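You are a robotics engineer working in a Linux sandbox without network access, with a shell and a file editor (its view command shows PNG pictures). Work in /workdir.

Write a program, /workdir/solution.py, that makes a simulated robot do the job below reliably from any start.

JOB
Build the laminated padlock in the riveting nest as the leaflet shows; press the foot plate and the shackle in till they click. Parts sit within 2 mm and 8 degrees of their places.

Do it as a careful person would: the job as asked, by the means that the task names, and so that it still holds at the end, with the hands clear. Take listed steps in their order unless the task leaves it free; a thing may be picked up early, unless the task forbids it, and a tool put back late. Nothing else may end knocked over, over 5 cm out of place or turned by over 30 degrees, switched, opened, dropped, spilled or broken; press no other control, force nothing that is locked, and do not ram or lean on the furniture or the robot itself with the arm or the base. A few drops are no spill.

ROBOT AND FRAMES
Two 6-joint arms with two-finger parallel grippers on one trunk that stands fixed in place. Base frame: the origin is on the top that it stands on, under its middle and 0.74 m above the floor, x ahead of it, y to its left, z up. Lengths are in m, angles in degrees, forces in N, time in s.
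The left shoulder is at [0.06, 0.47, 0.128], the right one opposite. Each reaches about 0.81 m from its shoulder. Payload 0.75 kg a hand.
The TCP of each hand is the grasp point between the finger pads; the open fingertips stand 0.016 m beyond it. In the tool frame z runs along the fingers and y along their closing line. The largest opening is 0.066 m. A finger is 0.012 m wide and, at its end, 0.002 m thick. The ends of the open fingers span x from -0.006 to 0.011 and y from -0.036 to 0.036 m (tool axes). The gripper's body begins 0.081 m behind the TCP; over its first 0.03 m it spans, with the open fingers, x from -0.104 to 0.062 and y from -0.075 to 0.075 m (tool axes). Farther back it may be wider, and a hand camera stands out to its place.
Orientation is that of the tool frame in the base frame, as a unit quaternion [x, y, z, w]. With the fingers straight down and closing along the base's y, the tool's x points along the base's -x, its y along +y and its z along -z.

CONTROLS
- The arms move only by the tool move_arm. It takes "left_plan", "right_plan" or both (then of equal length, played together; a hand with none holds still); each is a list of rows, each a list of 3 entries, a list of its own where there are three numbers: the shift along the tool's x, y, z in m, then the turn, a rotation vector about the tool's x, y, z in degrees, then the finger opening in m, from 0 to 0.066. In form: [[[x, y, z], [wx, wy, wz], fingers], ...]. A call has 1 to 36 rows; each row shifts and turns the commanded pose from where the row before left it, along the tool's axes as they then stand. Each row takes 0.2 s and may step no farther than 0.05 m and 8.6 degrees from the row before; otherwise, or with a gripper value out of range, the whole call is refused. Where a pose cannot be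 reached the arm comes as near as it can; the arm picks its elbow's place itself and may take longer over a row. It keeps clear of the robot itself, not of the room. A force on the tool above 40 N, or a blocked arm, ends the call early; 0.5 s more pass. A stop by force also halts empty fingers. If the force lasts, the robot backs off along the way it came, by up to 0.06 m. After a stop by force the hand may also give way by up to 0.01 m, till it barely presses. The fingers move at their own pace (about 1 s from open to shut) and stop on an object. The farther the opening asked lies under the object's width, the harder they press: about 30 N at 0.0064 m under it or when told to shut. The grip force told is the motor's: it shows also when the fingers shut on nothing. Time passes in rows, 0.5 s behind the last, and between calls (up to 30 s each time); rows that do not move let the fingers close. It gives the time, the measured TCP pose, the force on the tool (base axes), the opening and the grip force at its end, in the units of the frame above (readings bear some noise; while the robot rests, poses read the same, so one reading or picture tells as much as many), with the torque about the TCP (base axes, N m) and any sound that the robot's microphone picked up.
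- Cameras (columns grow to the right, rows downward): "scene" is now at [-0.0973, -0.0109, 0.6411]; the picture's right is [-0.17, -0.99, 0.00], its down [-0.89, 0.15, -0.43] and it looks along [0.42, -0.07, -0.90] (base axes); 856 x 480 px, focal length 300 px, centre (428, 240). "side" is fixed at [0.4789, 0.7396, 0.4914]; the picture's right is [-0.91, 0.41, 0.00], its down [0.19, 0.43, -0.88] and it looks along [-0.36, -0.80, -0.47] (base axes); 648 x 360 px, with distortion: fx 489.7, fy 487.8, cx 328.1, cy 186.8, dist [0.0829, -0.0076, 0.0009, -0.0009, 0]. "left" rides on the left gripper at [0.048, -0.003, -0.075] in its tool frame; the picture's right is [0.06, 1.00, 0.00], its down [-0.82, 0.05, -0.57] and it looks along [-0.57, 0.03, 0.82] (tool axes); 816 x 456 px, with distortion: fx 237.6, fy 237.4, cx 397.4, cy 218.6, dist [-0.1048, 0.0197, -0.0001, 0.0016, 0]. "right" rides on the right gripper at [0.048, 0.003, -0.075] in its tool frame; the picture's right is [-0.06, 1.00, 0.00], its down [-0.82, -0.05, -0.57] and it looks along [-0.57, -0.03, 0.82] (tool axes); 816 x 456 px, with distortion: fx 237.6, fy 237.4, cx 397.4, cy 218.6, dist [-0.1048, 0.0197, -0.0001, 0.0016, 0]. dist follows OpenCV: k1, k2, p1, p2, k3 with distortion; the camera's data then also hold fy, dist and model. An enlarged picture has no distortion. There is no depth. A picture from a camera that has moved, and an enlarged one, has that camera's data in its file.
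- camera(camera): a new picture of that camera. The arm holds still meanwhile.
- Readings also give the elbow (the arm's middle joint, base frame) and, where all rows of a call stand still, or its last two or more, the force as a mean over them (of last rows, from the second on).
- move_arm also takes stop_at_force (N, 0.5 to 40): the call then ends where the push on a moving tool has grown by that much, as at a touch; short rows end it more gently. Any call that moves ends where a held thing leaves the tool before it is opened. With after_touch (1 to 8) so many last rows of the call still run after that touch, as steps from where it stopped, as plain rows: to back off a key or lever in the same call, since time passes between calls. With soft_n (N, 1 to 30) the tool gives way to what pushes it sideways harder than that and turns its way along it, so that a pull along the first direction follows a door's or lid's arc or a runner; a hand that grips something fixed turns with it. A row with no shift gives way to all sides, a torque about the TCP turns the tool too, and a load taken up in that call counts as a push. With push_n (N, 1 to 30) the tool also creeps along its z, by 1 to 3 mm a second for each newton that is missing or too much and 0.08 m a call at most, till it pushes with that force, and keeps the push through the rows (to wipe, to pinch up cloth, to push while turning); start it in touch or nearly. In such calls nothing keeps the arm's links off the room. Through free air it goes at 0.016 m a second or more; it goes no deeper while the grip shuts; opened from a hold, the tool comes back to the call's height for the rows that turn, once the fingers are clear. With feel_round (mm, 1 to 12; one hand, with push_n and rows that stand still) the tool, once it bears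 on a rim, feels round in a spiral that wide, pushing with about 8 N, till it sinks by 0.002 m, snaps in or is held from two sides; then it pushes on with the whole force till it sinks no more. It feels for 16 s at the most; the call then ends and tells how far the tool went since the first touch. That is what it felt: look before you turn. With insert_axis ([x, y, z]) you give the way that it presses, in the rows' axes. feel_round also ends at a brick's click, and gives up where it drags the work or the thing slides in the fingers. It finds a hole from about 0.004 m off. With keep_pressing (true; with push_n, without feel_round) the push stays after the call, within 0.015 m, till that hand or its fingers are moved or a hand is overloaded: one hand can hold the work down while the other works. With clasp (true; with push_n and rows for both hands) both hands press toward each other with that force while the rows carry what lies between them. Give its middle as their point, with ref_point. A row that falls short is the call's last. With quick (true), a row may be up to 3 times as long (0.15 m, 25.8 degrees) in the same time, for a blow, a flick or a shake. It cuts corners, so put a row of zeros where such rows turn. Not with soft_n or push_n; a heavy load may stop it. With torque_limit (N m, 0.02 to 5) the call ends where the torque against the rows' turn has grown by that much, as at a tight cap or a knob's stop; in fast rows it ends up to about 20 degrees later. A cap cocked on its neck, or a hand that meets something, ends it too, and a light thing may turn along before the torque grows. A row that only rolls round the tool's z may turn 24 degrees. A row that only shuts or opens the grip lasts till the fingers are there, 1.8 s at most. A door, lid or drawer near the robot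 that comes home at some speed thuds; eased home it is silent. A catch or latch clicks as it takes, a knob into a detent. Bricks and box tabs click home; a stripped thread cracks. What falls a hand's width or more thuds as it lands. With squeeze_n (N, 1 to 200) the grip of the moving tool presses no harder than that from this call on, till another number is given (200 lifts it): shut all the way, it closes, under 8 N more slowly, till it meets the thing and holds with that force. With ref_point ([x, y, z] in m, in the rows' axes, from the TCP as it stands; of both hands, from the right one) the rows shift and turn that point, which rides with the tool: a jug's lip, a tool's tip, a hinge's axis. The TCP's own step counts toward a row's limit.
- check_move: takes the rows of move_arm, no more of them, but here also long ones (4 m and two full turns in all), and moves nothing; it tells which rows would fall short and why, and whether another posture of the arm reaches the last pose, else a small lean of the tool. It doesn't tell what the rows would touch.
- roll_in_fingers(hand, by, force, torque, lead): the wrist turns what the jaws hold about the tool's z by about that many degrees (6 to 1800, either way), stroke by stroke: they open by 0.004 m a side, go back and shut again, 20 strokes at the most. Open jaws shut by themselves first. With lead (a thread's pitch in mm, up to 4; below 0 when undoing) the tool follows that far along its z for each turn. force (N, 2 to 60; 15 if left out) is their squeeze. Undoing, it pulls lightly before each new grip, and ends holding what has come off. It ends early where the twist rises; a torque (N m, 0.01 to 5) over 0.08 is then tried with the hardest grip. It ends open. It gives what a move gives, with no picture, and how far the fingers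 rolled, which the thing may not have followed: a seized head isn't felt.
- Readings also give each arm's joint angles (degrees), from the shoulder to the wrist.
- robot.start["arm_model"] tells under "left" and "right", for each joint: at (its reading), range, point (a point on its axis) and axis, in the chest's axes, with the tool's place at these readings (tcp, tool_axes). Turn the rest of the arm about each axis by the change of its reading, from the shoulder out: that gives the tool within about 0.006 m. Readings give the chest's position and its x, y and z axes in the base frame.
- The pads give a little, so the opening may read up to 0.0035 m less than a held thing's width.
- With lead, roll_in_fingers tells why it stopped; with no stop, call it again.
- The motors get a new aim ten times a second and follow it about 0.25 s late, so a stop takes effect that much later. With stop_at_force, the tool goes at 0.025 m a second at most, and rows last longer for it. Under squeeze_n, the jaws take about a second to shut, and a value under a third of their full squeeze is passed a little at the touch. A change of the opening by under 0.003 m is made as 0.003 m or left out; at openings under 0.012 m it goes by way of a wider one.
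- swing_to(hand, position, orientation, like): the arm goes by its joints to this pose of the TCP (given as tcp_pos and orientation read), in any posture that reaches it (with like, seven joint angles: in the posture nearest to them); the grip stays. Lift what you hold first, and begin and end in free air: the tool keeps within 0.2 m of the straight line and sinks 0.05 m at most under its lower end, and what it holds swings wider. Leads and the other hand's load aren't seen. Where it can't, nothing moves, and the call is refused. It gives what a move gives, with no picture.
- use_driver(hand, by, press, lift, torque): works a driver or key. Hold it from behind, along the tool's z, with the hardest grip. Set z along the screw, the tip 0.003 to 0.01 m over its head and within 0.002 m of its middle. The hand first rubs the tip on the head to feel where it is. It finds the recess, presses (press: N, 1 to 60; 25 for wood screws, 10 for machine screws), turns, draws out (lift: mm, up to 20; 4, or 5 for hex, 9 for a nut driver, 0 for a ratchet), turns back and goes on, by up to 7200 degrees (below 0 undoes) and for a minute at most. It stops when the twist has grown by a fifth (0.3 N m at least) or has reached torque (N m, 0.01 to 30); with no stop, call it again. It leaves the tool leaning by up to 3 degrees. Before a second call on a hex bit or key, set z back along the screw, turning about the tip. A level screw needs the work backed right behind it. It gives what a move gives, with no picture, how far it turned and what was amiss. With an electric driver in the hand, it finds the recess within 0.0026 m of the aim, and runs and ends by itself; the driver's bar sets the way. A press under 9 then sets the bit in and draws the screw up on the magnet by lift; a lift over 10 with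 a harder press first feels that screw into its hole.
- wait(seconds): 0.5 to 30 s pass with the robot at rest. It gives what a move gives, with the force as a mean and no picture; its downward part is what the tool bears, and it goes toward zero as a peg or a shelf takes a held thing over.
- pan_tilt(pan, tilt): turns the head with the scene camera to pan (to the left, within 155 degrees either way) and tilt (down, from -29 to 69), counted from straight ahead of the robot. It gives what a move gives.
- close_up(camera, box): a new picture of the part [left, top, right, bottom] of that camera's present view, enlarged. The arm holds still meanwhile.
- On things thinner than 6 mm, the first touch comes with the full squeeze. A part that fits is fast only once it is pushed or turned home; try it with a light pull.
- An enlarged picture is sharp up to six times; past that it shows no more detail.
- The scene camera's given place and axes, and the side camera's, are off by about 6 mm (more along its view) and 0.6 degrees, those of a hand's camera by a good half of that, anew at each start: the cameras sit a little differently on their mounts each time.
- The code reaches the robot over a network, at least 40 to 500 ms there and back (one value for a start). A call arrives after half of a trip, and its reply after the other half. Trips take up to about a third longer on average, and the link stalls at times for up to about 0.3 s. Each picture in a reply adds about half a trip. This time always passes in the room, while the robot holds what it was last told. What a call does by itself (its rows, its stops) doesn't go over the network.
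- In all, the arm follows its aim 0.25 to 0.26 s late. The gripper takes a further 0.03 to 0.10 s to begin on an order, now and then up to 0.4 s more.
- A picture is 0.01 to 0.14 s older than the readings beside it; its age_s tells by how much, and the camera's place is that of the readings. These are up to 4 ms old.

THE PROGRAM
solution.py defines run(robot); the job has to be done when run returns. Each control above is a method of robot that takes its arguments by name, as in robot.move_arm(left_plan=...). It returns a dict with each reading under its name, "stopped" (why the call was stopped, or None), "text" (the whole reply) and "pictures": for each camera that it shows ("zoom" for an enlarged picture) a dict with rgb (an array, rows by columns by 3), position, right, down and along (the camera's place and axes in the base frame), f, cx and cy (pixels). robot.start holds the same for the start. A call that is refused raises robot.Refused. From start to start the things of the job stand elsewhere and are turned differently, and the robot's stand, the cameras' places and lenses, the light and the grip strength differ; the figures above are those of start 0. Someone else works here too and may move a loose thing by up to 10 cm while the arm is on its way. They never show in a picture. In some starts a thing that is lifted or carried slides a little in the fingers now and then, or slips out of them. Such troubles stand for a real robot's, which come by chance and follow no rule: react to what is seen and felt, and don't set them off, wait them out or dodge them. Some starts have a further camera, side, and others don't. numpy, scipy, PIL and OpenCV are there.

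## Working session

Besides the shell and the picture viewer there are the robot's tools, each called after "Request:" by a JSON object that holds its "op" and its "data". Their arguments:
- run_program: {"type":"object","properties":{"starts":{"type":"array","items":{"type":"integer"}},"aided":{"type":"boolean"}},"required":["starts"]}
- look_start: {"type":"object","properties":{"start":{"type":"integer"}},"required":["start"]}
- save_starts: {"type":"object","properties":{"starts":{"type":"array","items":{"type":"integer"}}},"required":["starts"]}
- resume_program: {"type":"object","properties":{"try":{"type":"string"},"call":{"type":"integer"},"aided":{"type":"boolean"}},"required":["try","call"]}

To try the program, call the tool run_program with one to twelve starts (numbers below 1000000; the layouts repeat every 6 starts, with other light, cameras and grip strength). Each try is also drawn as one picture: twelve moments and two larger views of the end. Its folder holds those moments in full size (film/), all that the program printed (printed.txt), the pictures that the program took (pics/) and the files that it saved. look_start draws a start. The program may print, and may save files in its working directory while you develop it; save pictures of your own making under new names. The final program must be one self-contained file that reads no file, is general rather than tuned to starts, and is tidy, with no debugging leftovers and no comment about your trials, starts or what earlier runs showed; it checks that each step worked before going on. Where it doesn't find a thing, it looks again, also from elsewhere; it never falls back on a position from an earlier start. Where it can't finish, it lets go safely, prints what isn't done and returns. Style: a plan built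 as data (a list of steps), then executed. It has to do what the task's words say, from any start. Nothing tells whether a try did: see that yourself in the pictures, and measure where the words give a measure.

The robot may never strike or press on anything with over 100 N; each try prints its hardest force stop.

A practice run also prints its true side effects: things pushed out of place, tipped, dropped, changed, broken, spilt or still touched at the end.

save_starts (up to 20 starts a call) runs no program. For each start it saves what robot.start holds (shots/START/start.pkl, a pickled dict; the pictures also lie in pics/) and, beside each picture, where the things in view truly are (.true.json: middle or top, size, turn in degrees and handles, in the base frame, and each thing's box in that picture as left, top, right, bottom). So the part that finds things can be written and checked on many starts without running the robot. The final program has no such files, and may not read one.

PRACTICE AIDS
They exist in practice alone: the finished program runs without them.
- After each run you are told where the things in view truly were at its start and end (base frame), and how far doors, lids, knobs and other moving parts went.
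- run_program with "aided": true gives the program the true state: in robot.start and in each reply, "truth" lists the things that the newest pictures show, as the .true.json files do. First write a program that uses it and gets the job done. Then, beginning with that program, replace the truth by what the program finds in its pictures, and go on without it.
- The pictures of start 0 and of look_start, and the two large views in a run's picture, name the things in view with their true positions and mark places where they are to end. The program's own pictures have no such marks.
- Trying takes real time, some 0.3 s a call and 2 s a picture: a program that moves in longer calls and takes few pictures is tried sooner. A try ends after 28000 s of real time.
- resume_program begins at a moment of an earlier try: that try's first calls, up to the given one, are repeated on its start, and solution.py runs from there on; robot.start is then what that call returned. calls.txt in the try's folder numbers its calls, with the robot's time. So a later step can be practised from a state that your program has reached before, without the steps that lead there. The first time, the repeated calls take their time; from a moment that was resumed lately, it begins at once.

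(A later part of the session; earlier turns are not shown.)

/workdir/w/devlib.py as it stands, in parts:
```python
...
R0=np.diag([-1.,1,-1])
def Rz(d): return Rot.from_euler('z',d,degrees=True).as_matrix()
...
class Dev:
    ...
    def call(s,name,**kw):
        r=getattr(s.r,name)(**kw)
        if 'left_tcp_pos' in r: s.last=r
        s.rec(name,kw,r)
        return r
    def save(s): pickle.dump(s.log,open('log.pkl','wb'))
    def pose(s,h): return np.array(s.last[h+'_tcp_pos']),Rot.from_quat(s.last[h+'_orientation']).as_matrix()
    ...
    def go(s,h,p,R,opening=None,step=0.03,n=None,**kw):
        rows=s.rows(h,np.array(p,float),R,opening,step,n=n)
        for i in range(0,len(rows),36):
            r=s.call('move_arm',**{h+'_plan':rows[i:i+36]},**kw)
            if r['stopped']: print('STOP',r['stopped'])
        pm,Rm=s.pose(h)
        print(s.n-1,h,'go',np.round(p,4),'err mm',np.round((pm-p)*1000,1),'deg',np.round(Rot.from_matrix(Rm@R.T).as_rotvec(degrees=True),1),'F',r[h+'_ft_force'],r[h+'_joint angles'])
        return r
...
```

View /workdir/w/m.png

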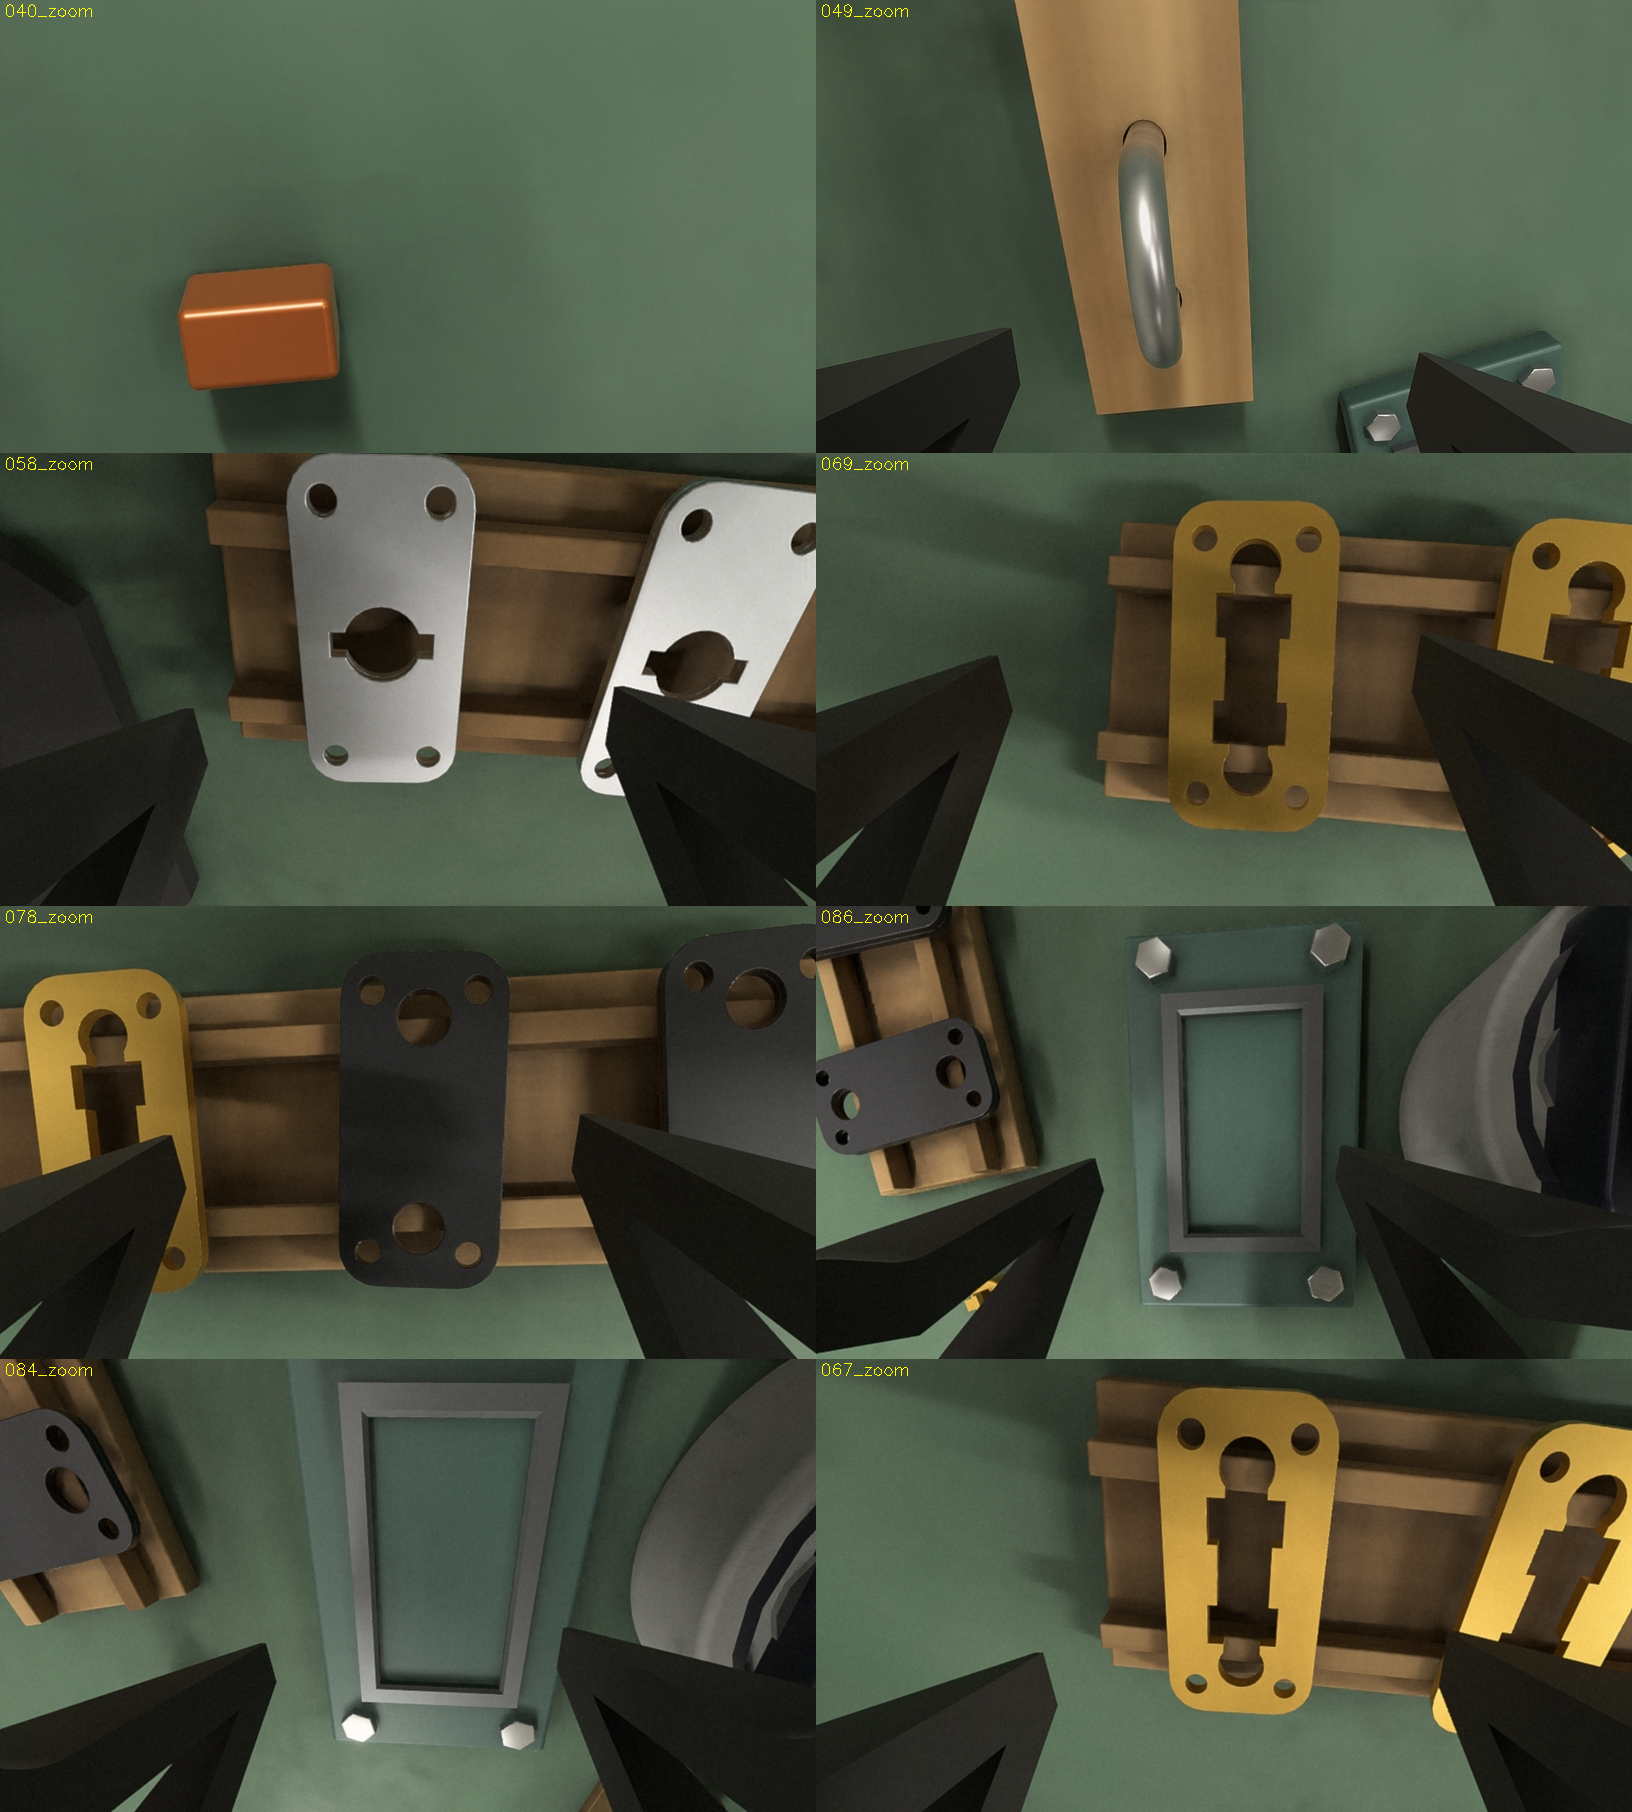

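```bash
cd /workdir; cat > w/kin.py <<'EOF'
import numpy as np
from scipy.spatial.transform import Rotation as Rot
IDX=[0,1,3,4,5,6]
def rod(w):
    t=np.linalg.norm(w)
    if t<1e-12: return np.eye(3)
    k=w/t;K=np.array([[0,-k[2],k[1]],[k[2],0,-k[0]],[-k[1],k[0],0]])
    return np.eye(3)+np.sin(t)*K+(1-np.cos(t))*K@K
class Kin:
    def __init__(s,start,h):
        m=start['arm_model'][h]; c=np.array(start['chest position'])
        s.q0=np.radians(m['at'])[IDX]; s.pt=np.array(m['point'])[IDX]+[0,0,0.128]
        s.ax=np.array(m['axis'])[IDX]; s.ax/=np.linalg.norm(s.ax,axis=1)[:,None]
        s.p=np.array(m['tcp'])+[0,0,0.128]; s.R=Rot.from_matrix(np.array(m['tool_axes']).T).as_matrix()
    def fk(s,q,jac=False):
        R=np.eye(3);t=np.zeros(3);A=[];P=[]
        for i in range(6):
            A.append(R@s.ax[i]);P.append(R@s.pt[i]+t)
            Ri=rod(s.ax[i]*(q[i]-s.q0[i]))
            t=t+R@(s.pt[i]-Ri@s.pt[i]);R=R@Ri
        p=R@s.p+t
        if not jac: return p,R@s.R
        A=np.array(A);P=np.array(P)
        return p,R@s.R,np.r_[np.cross(A,p-P).T,A.T]
    def ik(s,p,R,q):
        q=np.array(q,float)
        for i in range(30):
            pp,RR,J=s.fk(q,True)
            e=np.r_[p-pp,Rot.from_matrix(R@RR.T).as_rotvec()]
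            d=np.linalg.solve(J.T@J+1e-8*np.eye(6),J.T@e)
            q+=d*min(1,0.5/max(1e-9,np.abs(d).max()))
            if np.abs(d).max()<1e-8: break
        return q
EOF
cat > w/a1.py <<'EOF'
import sys,pickle;sys.path.insert(0,'w')
from kin import *
np.set_printoptions(precision=2,suppress=True,linewidth=200)
L=pickle.load(open('runs/003_start0/log.pkl','rb'))
st=L[0]['r']
for h in('left','right'):
    K=Kin(st,h)
    pc=np.array(st[h+'_tcp_pos']);Rc=Rot.from_quat(st[h+'_orientation']).as_matrix()
    qp=K.q0
    for l in L[1:]:
        if l['name']!='move_arm' or h+'_plan' not in l['kw']: continue
        for d,w,o in l['kw'][h+'_plan']:
            pc=pc+Rc@d;Rc=Rc@rod(np.radians(w))
        r=l['r'];q=np.radians(r[h+'_joint angles'])[IDX]
        p,R,J=K.fk(q,True)
        qm=K.ik(np.array(r[h+'_tcp_pos']),Rot.from_quat(r[h+'_orientation']).as_matrix(),q)
        qc=K.ik(pc,Rc,q)
        print(l['n'],'fkerr',(p-r[h+'_tcp_pos'])*1000,'dir',np.sign(np.round(np.degrees(qm-qp))).astype(int),'cmd-q',np.degrees(qc-qm),'tau',J.T@np.r_[r[h+'_ft_force'],r[h+'_ft_torque']])
        qp=qm
EOF
python3 w/a1.py | head -24
```

```text
1 fkerr [-0.05  0.23  0.11] dir [-1 -1  1  0  1 -1] cmd-q [ 0.09 -0.72  0.86 -0.05 -0.24  0.21] tau [ 0.01  0.01 -2.52  0.03 -1.86  0.05]
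3 fkerr [-0.11  0.26  0.08] dir [ 1  1  1 -1 -1 -1] cmd-q [-0.08  0.47  0.71  0.66 -0.63 -0.74] tau [-0.2  -0.76 -0.5  -0.11  0.34  0.02]
4 fkerr [0.16 0.08 0.19] dir [ 0  1  1  1 -1 -1] cmd-q [-0.4   0.27  0.85  0.98 -0.22 -1.1 ] tau [-0.28 -1.16 -1.21 -0.26 -0.09 -0.09]
7 fkerr [-0.19 -0.11 -0.49] dir [ 1  1 -1 -1  1  1] cmd-q [ 0.11  0.46 -0.44  0.49  0.24 -0.43] tau [-0.28  0.44  2.55  0.39  1.2  -0.01]
9 fkerr [-0.16 -0.11  0.  ] dir [-1 -1  1  1 -1 -1] cmd-q [-0.47 -0.57  0.57  1.28 -0.5  -0.99] tau [ 0.22 -0.13 -2.77  0.05 -1.46 -0.04]
10 fkerr [ 0.2   0.   -0.02] dir [-1  1 -1  1 -1  1] cmd-q [ 0.17  0.64 -0.29  0.51 -0.67  0.1 ] tau [0.06 0.87 3.22 0.08 1.88 0.01]
11 fkerr [-0.05  0.06 -0.05] dir [ 0  1  1  0 -1  1] cmd-q [ 0.45  0.17  0.52  0.02 -0.25  0.46] tau [-0.01 -1.42 -1.21  0.11  0.1   0.04]
14 fkerr [-0.03  0.25  0.15] dir [ 1  1 -1 -1  1  1] cmd-q [ 0.34  0.38 -0.33 -0.    0.41  0.11] tau [-0.27  0.65  2.77  0.26  1.32 -0.01]
16 fkerr [-0.16 -0.15  0.04] dir [-1 -1  1  1 -1 -1] cmd-q [-0.1  -0.67  0.53  0.76 -0.51 -0.54] tau [-0.16 -0.18 -3.12 -0.21 -1.81 -0.01]
17 fkerr [-0.13 -0.22 -0.06] dir [ 1  1 -1  1  1  1] cmd-q [-0.31  0.2  -0.34  0.59 -0.09 -0.5 ] tau [-0.03  0.9   3.27 -0.07  1.76 -0.03]
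18 fkerr [ 0.19 -0.12 -0.42] dir [ 0  1  1  0 -1  0] cmd-q [-0.35  0.06  0.73  1.02 -0.7  -0.65] tau [ 0.26 -1.58 -1.62  0.04 -0.28 -0.03]
21 fkerr [-0.08 -0.22  0.16] dir [ 0  1 -1  0  1  0] cmd-q [-0.16  0.23 -0.54  0.79  0.17 -0.3 ] tau [ 0.09  0.65  3.29 -0.06  2.34  0.08]
23 fkerr [ 0.35 -0.2   0.43] dir [ 0 -1  1  0 -1  0] cmd-q [-0.34 -1.3   0.62  1.06 -0.67 -0.38] tau [ 0.23  0.14 -2.85  0.03 -2.04  0.02]
24 fkerr [-0.08  0.08 -0.31] dir [ 1 -1  1  0 -1  1] cmd-q [-0.52 -1.05  0.82  0.93 -0.52 -1.05] tau [-0.39 -0.28 -2.72 -0.37 -1.34 -0.05]
25 fkerr [-0.26 -0.17 -0.04] dir [ 0  1  1  0 -1  0] cmd-q [-0.62  1.17 -0.01  1.21 -0.76 -1.49] tau [ 0.24 -0.8  -1.14  0.1  -0.09 -0.03]
28 fkerr [-0.03 -0.27  0.06] dir [-1  1 -1  1  1 -1] cmd-q [-0.11  0.61 -0.81  0.85  0.43 -0.69] tau [-0.01  0.75  2.89 -0.1   1.19 -0.01]
30 fkerr [-0.23 -0.16  0.32] dir [ 1 -1  1  0 -1  1] cmd-q [-0.28 -0.67  0.17  0.91 -0.34 -0.6 ] tau [-0.06 -0.21 -2.61 -0.02 -1.28 -0.01]
31 fkerr [ 0.2  -0.29  0.26] dir [-1 -1  1  0  0 -1] cmd-q [-0.6   0.35 -0.02  0.77  0.03 -1.19] tau [ 0.1  -0.17 -2.15  0.04 -1.66 -0.02]
32 fkerr [-0.14 -0.25  0.21] dir [ 0  1  1  0 -1 -1] cmd-q [-0.1   0.43  0.56  0.39 -0.16 -0.46] tau [-0.04 -0.62 -1.12 -0.05 -0.01  0.  ]
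35 fkerr [ 0.19 -0.22  0.1 ] dir [ 1  1 -1 -1  1  1] cmd-q [-0.13  0.4  -0.49  0.59  0.14 -0.7 ] tau [-0.33  0.4   2.22  0.33  0.84  0.01]
37 fkerr [-0.14  0.24 -0.07] dir [-1 -1  1  1  1 -1] cmd-q [-0.71 -0.25 -0.28  1.1  -0.24 -0.79] tau [-0.11  0.78  1.15 -0.22 -0.34 -0.02]
38 fkerr [-0.18  0.05 -0.01] dir [ 1  1 -1  0 -1  1] cmd-q [-0.25  0.22 -1.07  0.93 -0.08 -0.43] tau [-0.22  0.95  2.8  -0.05  1.49 -0.  ]
39 fkerr [-0.04  0.15 -0.25] dir [ 0  1  0  0 -1  0] cmd-q [-0.34  0.38 -0.27  1.37 -0.15 -0.8 ] tau [-0.19 -0.62  0.03 -0.19  0.55 -0.01]
42 fkerr [ 0.4  -0.12 -0.17] dir [ 1  1 -1  0  1  1] cmd-q [  0.84  15.32 -16.97  -0.62  22.02   0.42] tau [-0.18 -0.3   3.1   0.03  1.58 -0.08]
```

```bash
cd /workdir; cat > w/e2.py <<'EOF'
def run(robot):
    D=Dev(robot)
    h='right'
    try:
        X=np.array([0.108,0.012,0.012])
        D.go('left',[0.3,0.35,0.25],R0)
        D.go(h,[X[0]+0.02,X[1],0.16],Rz(90)@R0)
        r=D.call('swing_to',hand=h,position=[X[0],X[1],0.09],orientation=Rot.from_matrix(Rz(90)@R0).as_quat().tolist())
        print(r['text'])
        def show(tag):
            p,R=D.pose(h)
            print(D.n-1,tag,np.round((p-[X[0],X[1],0.09])*1000,1),np.round(Rot.from_matrix(R@(Rz(90)@R0).T).as_rotvec(degrees=True),1),D.last[h+'_ft_force'],D.last[h+'_joint angles'],D.last['clock'])
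        def pic(): D.call('close_up',camera=h,box=[220,60,580,260])
        show('swing');pic()
        D.call('wait',seconds=3);show('wait')
        D.call('wait',seconds=10);show('wait');pic()
        for i in range(2):
            D.call('move_arm',right_plan=[[[0,0,0],[0,0,0],0.066]]);show('zero')
        for ax in range(3):
            for sg,n in((1,8),(-1,14),(1,6)):
                for i in range(n):
                    d=[0,0,0];d[ax]=sg*0.001
                    D.call('move_arm',right_plan=[[d,[0,0,0],0.066]]);show('ax%d %+d'%(ax,sg))
                    if i%2: pic()
    finally: D.save()
EOF
cat w/devlib.py w/e2.py > solution.py
```

```text
(no output)
```

Request:
{"op": "run_program", "data": {"starts": [0]}}

```text
start 0: the program ran to its end; ended at 124 s after 135 calls; force stops 0; side effects: none; picture: runs/004_start0/film.png
truly, at the start (base frame, m): padlock bumper middle [0.198, 0.227, 0.006], turned 78.0 degrees; bore plate middle [0.025, -0.305, 0.02], turned 175.0 degrees; bore plate middle [0.034, -0.244, 0.02], turned 170.0 degrees; bore plate middle [0.043, -0.182, 0.02], turned 173.0 degrees; bore plate middle [0.052, -0.121, 0.02], turned 169.0 degrees; latch plate middle [0.26, -0.254, 0.02], turned -167.0 degrees; latch plate middle [0.25, -0.193, 0.02], turned -172.0 degrees; latch plate middle [0.24, -0.132, 0.02], turned -169.0 degrees; shackle plate middle [0.229, -0.071, 0.02], turned -173.0 degrees; shackle plate middle [0.219, -0.01, 0.02], turned -167.0 degrees; padlock core middle [0.198, 0.064, 0.011], turned 108.0 degrees; padlock cam middle [0.106, 0.221, 0.006], turned 103.0 degrees; locking dog middle [0.159, 0.305, 0.006], turned 73.0 degrees; locking dog middle [0.028, 0.297, 0.006], turned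 61.0 degrees; riveted foot plate middle [0.304, 0.237, 0.022], turned 111.0 degrees; padlock shackle middle [0.025, 0.144, 0.043], turned 77.0 degrees
truly, at the end (base frame, m): padlock bumper middle [0.198, 0.227, 0.006], turned 78.0 degrees; bore plate middle [0.025, -0.305, 0.02], turned 175.0 degrees; bore plate middle [0.034, -0.244, 0.02], turned 170.0 degrees; bore plate middle [0.043, -0.182, 0.02], turned 173.0 degrees; bore plate middle [0.052, -0.121, 0.02], turned 169.0 degrees; latch plate middle [0.26, -0.254, 0.02], turned -167.0 degrees; latch plate middle [0.25, -0.193, 0.02], turned -172.0 degrees; latch plate middle [0.24, -0.132, 0.02], turned -169.0 degrees; shackle plate middle [0.229, -0.071, 0.02], turned -173.0 degrees; shackle plate middle [0.219, -0.01, 0.02], turned -167.0 degrees; padlock core middle [0.198, 0.064, 0.011], turned 108.0 degrees; padlock cam middle [0.106, 0.221, 0.006], turned 103.0 degrees; locking dog middle [0.159, 0.305, 0.006], turned 73.0 degrees; locking dog middle [0.028, 0.297, 0.006], turned 61.0 degrees; riveted foot plate middle [0.304, 0.237, 0.022], turned 111.0 degrees; padlock shackle middle [0.025, 0.144, 0.043], turned 77.0 degrees
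1, 0.0, 74.7, -5.8] 97.0
103 ax2 +1 [  0.6  -1.7 -17.7] [-1.4  0.1  0. ] [1.3, 11.1, 0.9] [84.2, 29.8, 0.0, 77.1, 0.0, 74.6, -5.8] 98.4
104 ax2 +1 [  0.4  -1.4 -18.6] [-1.3  0.2  0. ] [1.5, 9.1, 1.1] [84.2, 29.8, 0.0, 77.3, 0.0, 74.3, -5.8] 99.4
106 ax2 -1 [  0.4  -1.5 -18.6] [-1.3  0.2  0. ] [1.4, 5.5, -1.0] [84.2, 29.8, 0.0, 77.3, 0.0, 74.3, -5.8] 100.8
107 ax2 -1 [  0.3  -1.7 -18.8] [-1.3  0.2  0. ] [1.4, 10.1, -0.3] [84.2, 29.8, 0.0, 77.3, 0.0, 74.3, -5.8] 102.0
109 ax2 -1 [  0.5  -2.3 -18.9] [-1.5  0.1  0. ] [0.9, 4.8, -1.9] [84.2, 29.8, 0.0, 77.3, 0.0, 74.5, -5.8] 103.4
110 ax2 -1 [  0.4  -3.3 -18.6] [-1.7  0.2  0. ] [1.1, 0.8, -2.7] [84.2, 29.8, 0.0, 77.3, 0.0, 74.7, -5.8] 104.4
112 ax2 -1 [  0.4  -3.5 -18.6] [-1.8  0.2  0. ] [1.5, 5.0, -2.4] [84.2, 29.8, 0.0, 77.3, 0.0, 74.8, -5.8] 105.8
113 ax2 -1 [  0.4  -3.5 -18.6] [-1.8  0.2  0. ] [1.0, 4.7, -4.1] [84.2, 29.8, 0.0, 77.3, 0.0, 74.8, -5.8] 106.8
115 ax2 -1 [  0.2  -4.4 -18.9] [-2.1  0.2  0. ] [0.3, -1.3, -4.9] [84.2, 29.8, 0.0, 77.3, 0.0, 75.0, -5.8] 108.2
116 ax2 -1 [  0.   -5.5 -18.5] [-2.4  0.2  0. ] [-0.2, -2.2, -5.5] [84.2, 29.7, 0.0, 77.3, 0.0, 75.4, -5.8] 109.1
118 ax2 -1 [  0.2  -5.2 -17.9] [-2.4  0.2  0. ] [-0.4, -2.1, -5.4] [84.2, 29.7, 0.0, 77.2, 0.0, 75.6, -5.8] 110.6
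119 ax2 -1 [  0.1  -5.2 -17.4] [-2.4  0.2  0. ] [-0.2, -1.1, -6.3] [84.2, 29.7, 0.0, 77.0, 0.0, 75.7, -5.8] 111.5
121 ax2 -1 [ -0.1  -5.  -16.7] [-2.4  0.2  0. ] [-0.4, -1.1, -5.7] [84.2, 29.7, 0.0, 76.9, 0.0, 75.8, -5.8] 113.0
122 ax2 -1 [ -0.1  -5.  -16.7] [-2.4  0.2  0. ] [0.7, 3.4, -4.9] [84.2, 29.7, 0.0, 76.9, 0.0, 75.8, -5.8] 114.0
124 ax2 -1 [ -0.1  -6.  -16.1] [-2.6  0.3  0. ] [0.3, 1.4, -6.4] [84.2, 29.7, 0.0, 76.9, 0.0, 76.1, -5.8] 115.4
125 ax2 -1 [ -0.2  -4.8 -14.7] [-2.4  0.2  0. ] [-0.1, 0.3, -5.5] [84.2, 29.7, 0.0, 76.6, 0.0, 76.2, -5.8] 116.4
127 ax2 +1 [ -0.2  -4.8 -14.7] [-2.4  0.2  0. ] [-0.4, 2.6, -5.6] [84.2, 29.7, 0.0, 76.6, 0.0, 76.2, -5.8] 117.8
128 ax2 +1 [ -0.2  -4.8 -14.7] [-2.4  0.2  0. ] [0.5, 6.4, -2.6] [84.2, 29.7, 0.0, 76.6, 0.0, 76.2, -5.8] 118.8
130 ax2 +1 [ -0.2  -4.8 -14.7] [-2.4  0.2  0. ] [1.1, 7.0, -3.2] [84.2, 29.7, 0.0, 76.6, 0.0, 76.2, -5.8] 120.2
131 ax2 +1 [ -0.1  -4.4 -14.7] [-2.3  0.2  0. ] [0.7, 7.7, -2.3] [84.2, 29.7, 0.0, 76.6, 0.0, 76.1, -5.8] 121.2
133 ax2 +1 [  0.2  -3.5 -14.5] [-2.1  0.2  0. ] [1.5, 13.2, -0.2] [84.2, 29.7, 0.0, 76.6, 0.0, 75.8, -5.8] 122.6
134 ax2 +1 [  0.3  -3.  -14.7] [-1.9  0.2  0. ] [2.1, 14.0, -0.2] [84.2, 29.7, 0.0, 76.7, 0.0, 75.7, -5.8] 123.6
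```

```bash
cd /workdir; tail -n 90 runs/004_start0/printed.txt | sed 's/  */ /g' | cut -c1-125
```

```text
head pan, tilt: [-9.8, 64.7]
3 swing [ 0.7 -0.8 -2.6] [-0.3 -0.2 0. ] [-0.5, 2.0, 3.7] [84.3, 28.4, 0.0, 76.4, -0.3, 75.7, -5.7] 6.0
5 wait [ 0.5 -1. -3.1] [-0.5 -0.2 0. ] [0.7, 3.0, 2.6] [84.3, 28.4, 0.0, 76.5, -0.3, 75.6, -5.7] 10.2
6 wait [ 0.5 -1.1 -3.1] [-0.5 -0.2 0. ] [0.6, 2.5, 4.5] [84.3, 28.4, 0.0, 76.5, -0.3, 75.6, -5.7] 21.0
8 zero [ 0.5 -1.1 -3.1] [-0.5 -0.2 0. ] [0.2, 3.3, 5.4] [84.3, 28.4, 0.0, 76.5, -0.3, 75.6, -5.7] 22.4
9 zero [ 0.5 -1.1 -3.1] [-0.5 -0.2 0. ] [0.3, 3.6, 3.2] [84.3, 28.4, 0.0, 76.5, -0.3, 75.6, -5.7] 23.4
10 ax0 +1 [ 0.5 -2.3 -4.3] [-0.7 -0.2 0. ] [0.5, 4.9, 3.3] [84.3, 28.4, 0.0, 76.7, -0.3, 75.6, -5.6] 24.4
11 ax0 +1 [ 0.2 -3.4 -6.5] [-0.9 -0.2 0. ] [-0.3, 7.0, 3.2] [84.3, 28.4, 0.0, 77.1, -0.3, 75.4, -5.6] 25.4
13 ax0 +1 [ 0.1 -4.2 -7.2] [-1. -0.2 0. ] [0.7, 6.3, 2.4] [84.3, 28.4, 0.0, 77.3, -0.3, 75.3, -5.6] 26.8
14 ax0 +1 [ -0.1 -5.6 -10. ] [-1.3 -0.2 0. ] [0.9, 9.0, 1.4] [84.3, 28.4, 0.0, 77.8, -0.3, 75.1, -5.6] 27.7
16 ax0 +1 [ -0.2 -7.2 -12.2] [-1.5 -0.1 0. ] [1.5, 11.0, 0.3] [84.3, 28.4, 0.0, 78.3, -0.3, 74.8, -5.6] 29.1
17 ax0 +1 [ -0.2 -7.2 -12.3] [-1.5 -0.1 0. ] [0.9, 11.9, 0.2] [84.3, 28.4, 0.0, 78.3, -0.3, 74.8, -5.6] 30.1
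19 ax0 +1 [ -0.3 -8.6 -14.3] [-1.7 -0.1 0. ] [1.5, 12.9, -0.3] [84.3, 28.4, 0.0, 78.7, -0.3, 74.7, -5.6] 31.5
20 ax0 +1 [ -0.5 -10.8 -16.1] [-1.9 0. 0. ] [-0.1, 13.6, -1.8] [84.3, 28.3, 0.0, 79.3, -0.2, 74.5, -5.6] 32.6
22 ax0 -1 [ 0. -10.8 -16.1] [-2. 0.2 0. ] [0.7, 9.5, -1.8] [84.2, 28.3, 0.0, 79.3, 0.0, 74.5, -5.8] 34.0
23 ax0 -1 [ 0. -10.8 -16.1] [-2. 0.2 0. ] [0.1, 5.3, -2.7] [84.2, 28.3, 0.0, 79.3, 0.0, 74.5, -5.9] 35.0
25 ax0 -1 [ 0.2 -10.3 -14.8] [-1.9 0.2 0. ] [-0.8, -5.4, -5.0] [84.2, 28.3, 0.0, 79.1, 0.0, 74.6, -5.9] 36.4
26 ax0 -1 [ 0.2 -9.1 -13.4] [-1.7 0.2 0. ] [-0.4, -7.2, -2.9] [84.2, 28.3, 0.0, 78.7, 0.0, 74.8, -5.9] 37.4
28 ax0 -1 [ 0.3 -7.7 -11.4] [-1.5 0.2 0. ] [-0.4, -8.4, -2.8] [84.2, 28.3, 0.0, 78.3, 0.0, 75.0, -5.9] 38.7
29 ax0 -1 [ 0.4 -7.7 -11.4] [-1.5 0.2 0. ] [-0.4, -8.7, -2.6] [84.2, 28.3, 0.0, 78.3, 0.0, 75.0, -5.9] 39.7
31 ax0 -1 [ 0.4 -6.6 -10. ] [-1.4 0.1 0. ] [-0.4, -10.7, -2.2] [84.2, 28.3, 0.0, 78.1, 0.0, 75.0, -5.9] 41.1
32 ax0 -1 [ 0.7 -5.1 -7.7] [-1.1 0.1 0. ] [-1.6, -12.2, -1.6] [84.2, 28.3, 0.0, 77.6, 0.0, 75.2, -5.9] 42.1
34 ax0 -1 [ 0.8 -4.1 -7.7] [-1.1 0.1 0. ] [-1.3, -12.5, -1.6] [84.2, 28.4, 0.0, 77.3, 0.0, 75.3, -5.9] 43.5
35 ax0 -1 [ 0.7 -2.3 -7.8] [-1.1 0.1 0. ] [-0.7, -13.1, -1.3] [84.2, 28.8, 0.0, 76.7, 0.0, 75.5, -5.9] 44.4
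37 ax0 -1 [ 0.9 -1.6 -8.1] [-1.1 0.1 0. ] [-0.9, -12.5, -1.6] [84.2, 29.0, 0.0, 76.5, 0.0, 75.6, -5.9] 45.9
38 ax0 -1 [ 1.1 -0.5 -7.8] [-1.1 0.1 0. ] [-0.8, -13.3, -1.6] [84.2, 29.1, 0.0, 76.2, 0.0, 75.7, -5.9] 46.8
40 ax0 -1 [ 0.5 0.5 -7.4] [-1.1 0.1 0. ] [-1.9, -12.8, -2.6] [84.3, 29.3, 0.0, 75.8, 0.0, 75.9, -5.8] 48.2
41 ax0 -1 [ 0.7 2.2 -7.9] [-1.1 0.1 0. ] [-1.1, -13.7, -1.6] [84.3, 29.7, 0.0, 75.2, 0.0, 76.1, -5.8] 49.2
43 ax0 +1 [ 0.7 2.3 -7.9] [-1.1 0.1 0. ] [-0.5, -5.5, -0.6] [84.3, 29.7, 0.0, 75.2, 0.0, 76.1, -5.8] 50.6
44 ax0 +1 [ 0.7 2.2 -8. ] [-1.1 0.1 0. ] [0.1, 6.7, 1.5] [84.3, 29.8, 0.0, 75.2, 0.0, 76.1, -5.8] 51.6
46 ax0 +1 [ 0.4 1.7 -9.1] [-1.1 0.1 0. ] [1.1, 7.6, 1.1] [84.3, 29.8, 0.0, 75.4, 0.0, 76.0, -5.8] 53.0
47 ax0 +1 [ 0.4 0.4 -11.2] [-1.4 0.1 0. ] [1.5, 9.1, 1.6] [84.3, 29.8, 0.0, 75.8, 0.0, 75.9, -5.8] 54.0
49 ax0 +1 [ 0.3 -0.8 -12.7] [-1.6 0.2 0. ] [1.7, 11.7, 1.5] [84.3, 29.8, 0.0, 76.1, 0.0, 75.8, -5.8] 55.4
50 ax0 +1 [ 0.3 -0.9 -12.8] [-1.6 0.2 0. ] [0.9, 12.2, 1.1] [84.3, 29.8, 0.0, 76.1, 0.0, 75.8, -5.8] 56.4
52 ax1 +1 [ 0.1 -1.1 -13.1] [-1.6 0.2 0. ] [0.9, 11.7, 1.3] [84.3, 29.8, 0.0, 76.2, 0.0, 75.7, -5.8] 57.8
53 ax1 +1 [ 0. -2.6 -15. ] [-1.9 0.2 0. ] [2.5, 14.3, 0.0] [84.3, 29.8, 0.0, 76.5, 0.0, 75.6, -5.7] 58.8
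55 ax1 +1 [ -0.8 -2.5 -15.2] [-1.9 0.2 0. ] [0.9, 9.2, -0.9] [84.4, 29.8, 0.0, 76.6, 0.0, 75.6, -5.6] 60.2
56 ax1 +1 [ -2.1 -2.7 -15.6] [-2. 0.2 0. ] [2.1, 14.0, -0.3] [84.5, 29.8, 0.0, 76.7, 0.0, 75.6, -5.5] 61.1
58 ax1 +1 [ -2.9 -2.7 -15.6] [-2. 0.2 0. ] [1.2, 9.1, -2.1] [84.6, 29.8, 0.0, 76.7, 0.0, 75.6, -5.4] 62.5
59 ax1 +1 [ -4. -2.6 -15.6] [-2. 0.2 0. ] [1.0, 10.7, -0.5] [84.7, 29.8, 0.0, 76.7, 0.0, 75.6, -5.3] 63.5
61 ax1 +1 [ -4.9 -2.6 -15.7] [-2. 0.2 0. ] [1.4, 10.0, -1.0] [84.8, 29.8, 0.0, 76.7, 0.0, 75.6, -5.2] 64.9
62 ax1 +1 [ -5.7 -2.7 -15.8] [-2. 0.2 0. ] [2.1, 11.4, -1.4] [85.0, 29.8, 0.0, 76.7, 0.0, 75.6, -5.1] 65.9
64 ax1 -1 [ -5.8 -2.7 -15.8] [-2. 0.2 0. ] [0.8, 11.9, -0.6] [85.0, 29.8, 0.0, 76.7, 0.0, 75.6, -5.0] 67.3
65 ax1 -1 [ -5.8 -2.7 -15.8] [-2. 0.2 0. ] [1.6, 13.0, -0.7] [85.0, 29.8, 0.0, 76.7, 0.0, 75.6, -5.1] 68.3
67 ax1 -1 [ -5.8 -2.7 -15.8] [-2. 0.2 0. ] [0.4, 14.3, -0.6] [85.0, 29.8, 0.0, 76.7, 0.0, 75.6, -5.1] 69.7
68 ax1 -1 [ -5.4 -2.7 -15.8] [-2. 0.2 0. ] [-0.1, 7.4, -2.6] [84.9, 29.8, 0.0, 76.7, 0.0, 75.6, -5.1] 70.7
70 ax1 -1 [ -4. -3.1 -15.9] [-2. 0.2 0. ] [0.6, 7.8, -2.5] [84.8, 29.8, 0.0, 76.7, 0.0, 75.6, -5.2] 72.0
71 ax1 -1 [ -3.6 -3.1 -15.9] [-2. 0.2 0. ] [0.8, 8.4, -0.7] [84.7, 29.8, 0.0, 76.7, 0.0, 75.6, -5.3] 73.0
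73 ax1 -1 [ -3.3 -3.3 -16. ] [-2. 0.2 0. ] [0.2, 8.5, -1.7] [84.7, 29.8, 0.0, 76.7, 0.0, 75.6, -5.4] 74.5
74 ax1 -1 [ -1.4 -3.2 -15.9] [-2. 0.2 -0.2] [-0.5, 7.6, -1.5] [84.4, 29.8, 0.0, 76.7, 0.0, 75.6, -5.5] 75.5
76 ax1 -1 [ -1.1 -3.2 -15.9] [-2. 0.2 0. ] [0.2, 8.7, -0.5] [84.4, 29.8, 0.0, 76.7, 0.0, 75.6, -5.6] 76.8
77 ax1 -1 [ 0.5 -3.5 -15.8] [-2. 0.2 0. ] [0.7, 6.9, -1.9] [84.2, 29.8, 0.0, 76.7, 0.0, 75.6, -5.8] 77.8
79 ax1 -1 [ 2.1 -3.4 -15.9] [-2. 0.2 0. ] [1.2, 8.8, 0.4] [84.0, 29.8, 0.0, 76.7, 0.0, 75.6, -6.0] 79.3
80 ax1 -1 [ 2.1 -3.4 -15.9] [-2. 0.2 0. ] [0.8, 7.4, -1.4] [84.0, 29.8, 0.0, 76.7, 0.0, 75.6, -6.0] 80.3
82 ax1 -1 [ 3.5 -3.9 -15.8] [-2. 0.2 0. ] [-0.1, 2.0, -1.8] [83.9, 29.8, 0.0, 76.8, 0.0, 75.6, -6.2] 81.6
83 ax1 -1 [ 4.8 -3.9 -15.9] [-2. 0.2 0. ] [0.1, 1.6, -2.6] [83.7, 29.8, 0.0, 76.8, 0.0, 75.6, -6.3] 82.6
85 ax1 +1 [ 4.8 -3.9 -15.9] [-2. 0.2 0. ] [-0.1, -0.3, -2.2] [83.7, 29.8, 0.0, 76.8, 0.0, 75.6, -6.4] 84.0
86 ax1 +1 [ 4.8 -3.9 -15.9] [-2. 0.2 0. ] [1.0, 7.0, -0.5] [83.7, 29.8, 0.0, 76.7, 0.0, 75.6, -6.4] 85.0
88 ax1 +1 [ 3.8 -3.4 -15.9] [-1.9 0.2 0. ] [1.6, 13.1, -0.3] [83.8, 29.8, 0.0, 76.7, 0.0, 75.5, -6.2] 86.4
89 ax1 +1 [ 2.5 -3.3 -15.8] [-1.9 0.2 0. ] [1.9, 8.4, -1.9] [84.0, 29.8, 0.0, 76.7, 0.0, 75.5, -6.1] 87.4
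91 ax1 +1 [ 1.1 -3.3 -16.1] [-1.9 0.2 0. ] [0.5, 10.4, -0.5] [84.1, 29.8, 0.0, 76.7, 0.0, 75.5, -5.9] 88.8
92 ax1 +1 [ 1. -3.3 -16.1] [-1.9 0.2 0. ] [1.6, 11.7, -0.4] [84.1, 29.8, 0.0, 76.7, 0.0, 75.5, -5.9] 89.8
94 ax2 +1 [ 0.1 -3.1 -15.7] [-1.9 0.2 0. ] [1.2, 3.1, -1.6] [84.2, 29.8, 0.0, 76.7, 0.0, 75.5, -5.8] 91.2
95 ax2 +1 [ 0.1 -3.1 -15.7] [-1.9 0.2 0. ] [1.6, 6.0, -1.6] [84.2, 29.8, 0.0, 76.7, 0.0, 75.5, -5.8] 92.2
97 ax2 +1 [ 0.3 -2.5 -15.9] [-1.8 0.2 0. ] [1.0, 7.5, -0.2] [84.2, 29.8, 0.0, 76.7, 0.0, 75.3, -5.8] 93.6
98 ax2 +1 [ 0.3 -2.5 -15.9] [-1.8 0.2 0. ] [1.3, 7.6, 0.7] [84.2, 29.8, 0.0, 76.7, 0.0, 75.3, -5.8] 94.6
100 ax2 +1 [ 0.4 -1.6 -16.1] [-1.5 0.2 0. ] [1.3, 11.6, 0.8] [84.2, 29.8, 0.0, 76.8, 0.0, 75.1, -5.8] 96.0
101 ax2 +1 [ 0.5 -1.8 -17.5] [-1.4 0.1 0. ] [0.4, 11.3, 0.2] [84.2, 29.8, 0.0, 77.1, 0.0, 74.7, -5.8] 97.0
103 ax2 +1 [ 0.6 -1.7 -17.7] [-1.4 0.1 0. ] [1.3, 11.1, 0.9] [84.2, 29.8, 0.0, 77.1, 0.0, 74.6, -5.8] 98.4
104 ax2 +1 [ 0.4 -1.4 -18.6] [-1.3 0.2 0. ] [1.5, 9.1, 1.1] [84.2, 29.8, 0.0, 77.3, 0.0, 74.3, -5.8] 99.4
106 ax2 -1 [ 0.4 -1.5 -18.6] [-1.3 0.2 0. ] [1.4, 5.5, -1.0] [84.2, 29.8, 0.0, 77.3, 0.0, 74.3, -5.8] 100.8
107 ax2 -1 [ 0.3 -1.7 -18.8] [-1.3 0.2 0. ] [1.4, 10.1, -0.3] [84.2, 29.8, 0.0, 77.3, 0.0, 74.3, -5.8] 102.0
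109 ax2 -1 [ 0.5 -2.3 -18.9] [-1.5 0.1 0. ] [0.9, 4.8, -1.9] [84.2, 29.8, 0.0, 77.3, 0.0, 74.5, -5.8] 103.4
110 ax2 -1 [ 0.4 -3.3 -18.6] [-1.7 0.2 0. ] [1.1, 0.8, -2.7] [84.2, 29.8, 0.0, 77.3, 0.0, 74.7, -5.8] 104.4
112 ax2 -1 [ 0.4 -3.5 -18.6] [-1.8 0.2 0. ] [1.5, 5.0, -2.4] [84.2, 29.8, 0.0, 77.3, 0.0, 74.8, -5.8] 105.8
113 ax2 -1 [ 0.4 -3.5 -18.6] [-1.8 0.2 0. ] [1.0, 4.7, -4.1] [84.2, 29.8, 0.0, 77.3, 0.0, 74.8, -5.8] 106.8
115 ax2 -1 [ 0.2 -4.4 -18.9] [-2.1 0.2 0. ] [0.3, -1.3, -4.9] [84.2, 29.8, 0.0, 77.3, 0.0, 75.0, -5.8] 108.2
116 ax2 -1 [ 0. -5.5 -18.5] [-2.4 0.2 0. ] [-0.2, -2.2, -5.5] [84.2, 29.7, 0.0, 77.3, 0.0, 75.4, -5.8] 109.1
118 ax2 -1 [ 0.2 -5.2 -17.9] [-2.4 0.2 0. ] [-0.4, -2.1, -5.4] [84.2, 29.7, 0.0, 77.2, 0.0, 75.6, -5.8] 110.6
119 ax2 -1 [ 0.1 -5.2 -17.4] [-2.4 0.2 0. ] [-0.2, -1.1, -6.3] [84.2, 29.7, 0.0, 77.0, 0.0, 75.7, -5.8] 111.5
121 ax2 -1 [ -0.1 -5. -16.7] [-2.4 0.2 0. ] [-0.4, -1.1, -5.7] [84.2, 29.7, 0.0, 76.9, 0.0, 75.8, -5.8] 113.0
122 ax2 -1 [ -0.1 -5. -16.7] [-2.4 0.2 0. ] [0.7, 3.4, -4.9] [84.2, 29.7, 0.0, 76.9, 0.0, 75.8, -5.8] 114.0
124 ax2 -1 [ -0.1 -6. -16.1] [-2.6 0.3 0. ] [0.3, 1.4, -6.4] [84.2, 29.7, 0.0, 76.9, 0.0, 76.1, -5.8] 115.4
125 ax2 -1 [ -0.2 -4.8 -14.7] [-2.4 0.2 0. ] [-0.1, 0.3, -5.5] [84.2, 29.7, 0.0, 76.6, 0.0, 76.2, -5.8] 116.4
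127 ax2 +1 [ -0.2 -4.8 -14.7] [-2.4 0.2 0. ] [-0.4, 2.6, -5.6] [84.2, 29.7, 0.0, 76.6, 0.0, 76.2, -5.8] 117.8
128 ax2 +1 [ -0.2 -4.8 -14.7] [-2.4 0.2 0. ] [0.5, 6.4, -2.6] [84.2, 29.7, 0.0, 76.6, 0.0, 76.2, -5.8] 118.8
130 ax2 +1 [ -0.2 -4.8 -14.7] [-2.4 0.2 0. ] [1.1, 7.0, -3.2] [84.2, 29.7, 0.0, 76.6, 0.0, 76.2, -5.8] 120.2
131 ax2 +1 [ -0.1 -4.4 -14.7] [-2.3 0.2 0. ] [0.7, 7.7, -2.3] [84.2, 29.7, 0.0, 76.6, 0.0, 76.1, -5.8] 121.2
133 ax2 +1 [ 0.2 -3.5 -14.5] [-2.1 0.2 0. ] [1.5, 13.2, -0.2] [84.2, 29.7, 0.0, 76.6, 0.0, 75.8, -5.8] 122.6
134 ax2 +1 [ 0.3 -3. -14.7] [-1.9 0.2 0. ] [2.1, 14.0, -0.2] [84.2, 29.7, 0.0, 76.7, 0.0, 75.7, -5.8] 123.6
```

```bash
cd /workdir; cat > w/plot.py <<'EOF'
import cv2,numpy as np
COL=[(200,0,0),(0,0,220),(0,150,0),(150,0,150),(0,140,200),(100,100,100),(150,150,0)]
def plot(panels,out='/workdir/w/p.png',W=1100,H=150,cols=1):
    ims=[]
    for title,series in panels:
        im=np.full((H,W,3),255,np.uint8)
        S=[(np.arange(len(s)),np.array(s,float)) if not isinstance(s,tuple) else (np.array(s[0],float),np.array(s[1],float)) for s in series]
        x0=min(np.nanmin(s[0]) for s in S);x1=max(np.nanmax(s[0]) for s in S);y0=min(np.nanmin(s[1]) for s in S);y1=max(np.nanmax(s[1]) for s in S)
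        x1+=1e-9;y1+=1e-9
        fx=lambda x:int(50+(x-x0)/(x1-x0)*(W-60));fy=lambda y:int(H-14-(y-y0)/(y1-y0)*(H-24))
        st=10**np.floor(np.log10((y1-y0)/2.5));st*=1 if (y1-y0)/st<7 else 2 if (y1-y0)/st<14 else 5
        for y in np.arange(np.ceil(y0/st)*st,y1,st):
            cv2.line(im,(50,fy(y)),(W,fy(y)),(225,225,225));cv2.putText(im,'%.4g'%round(y,8),(2,fy(y)+4),0,0.35,(0,0,0))
        for x in np.linspace(x0,x1,6): cv2.putText(im,'%.3g'%x,(min(fx(x),W-30),H-2),0,0.35,(0,0,0))
        for k,(x,y) in enumerate(S):
            P=[(fx(a),fy(b)) for a,b in zip(x,y) if np.isfinite(b)]
            if not isinstance(series[k],tuple):
                for a,b in zip(P,P[1:]): cv2.line(im,a,b,COL[k%7],1,cv2.LINE_AA)
            for a in P: cv2.circle(im,a,2,COL[k%7],-1)
        cv2.putText(im,title,(55,12),0,0.45,(0,0,0));ims.append(im)
    while len(ims)%cols: ims.append(np.full((H,W,3),255,np.uint8))
    cv2.imwrite(out,np.vstack([np.hstack(ims[i:i+cols]) for i in range(0,len(ims),cols)]))
EOF
cat > w/a2.py <<'EOF'
import sys,pickle;sys.path.insert(0,'w')
from kin import *
from plot import plot
L=pickle.load(open('runs/004_start0/log.pkl','rb'))
st=L[0]['r'];h='right'
K=Kin(st,h)
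QC=[];QM=[];QR=[]
for l in L[3:]:
    if l['name']=='swing_to': pc=np.array(l['kw']['position']);Rc=Rot.from_quat(l['kw']['orientation']).as_matrix()
    elif l['name']=='move_arm':
        for d,w,o in l['kw'][h+'_plan']:
            pc=pc+Rc@d;Rc=Rc@rod(np.radians(w))
    else: continue
    r=l['r'];q=np.radians(r[h+'_joint angles'])[IDX]
    QR.append(q);QM.append(K.ik(np.array(r[h+'_tcp_pos']),Rot.from_quat(r[h+'_orientation']).as_matrix(),q));QC.append(K.ik(pc,Rc,q))
QC,QM,QR=map(np.degrees,(QC,QM,QR))
plot([('j%d cmd(blue) ik(red) read(green)'%j,[QC[:,j],QM[:,j],QR[:,j]]) for j in range(6)])
EOF
python3 w/a2.py
```

```text
(no output)
```

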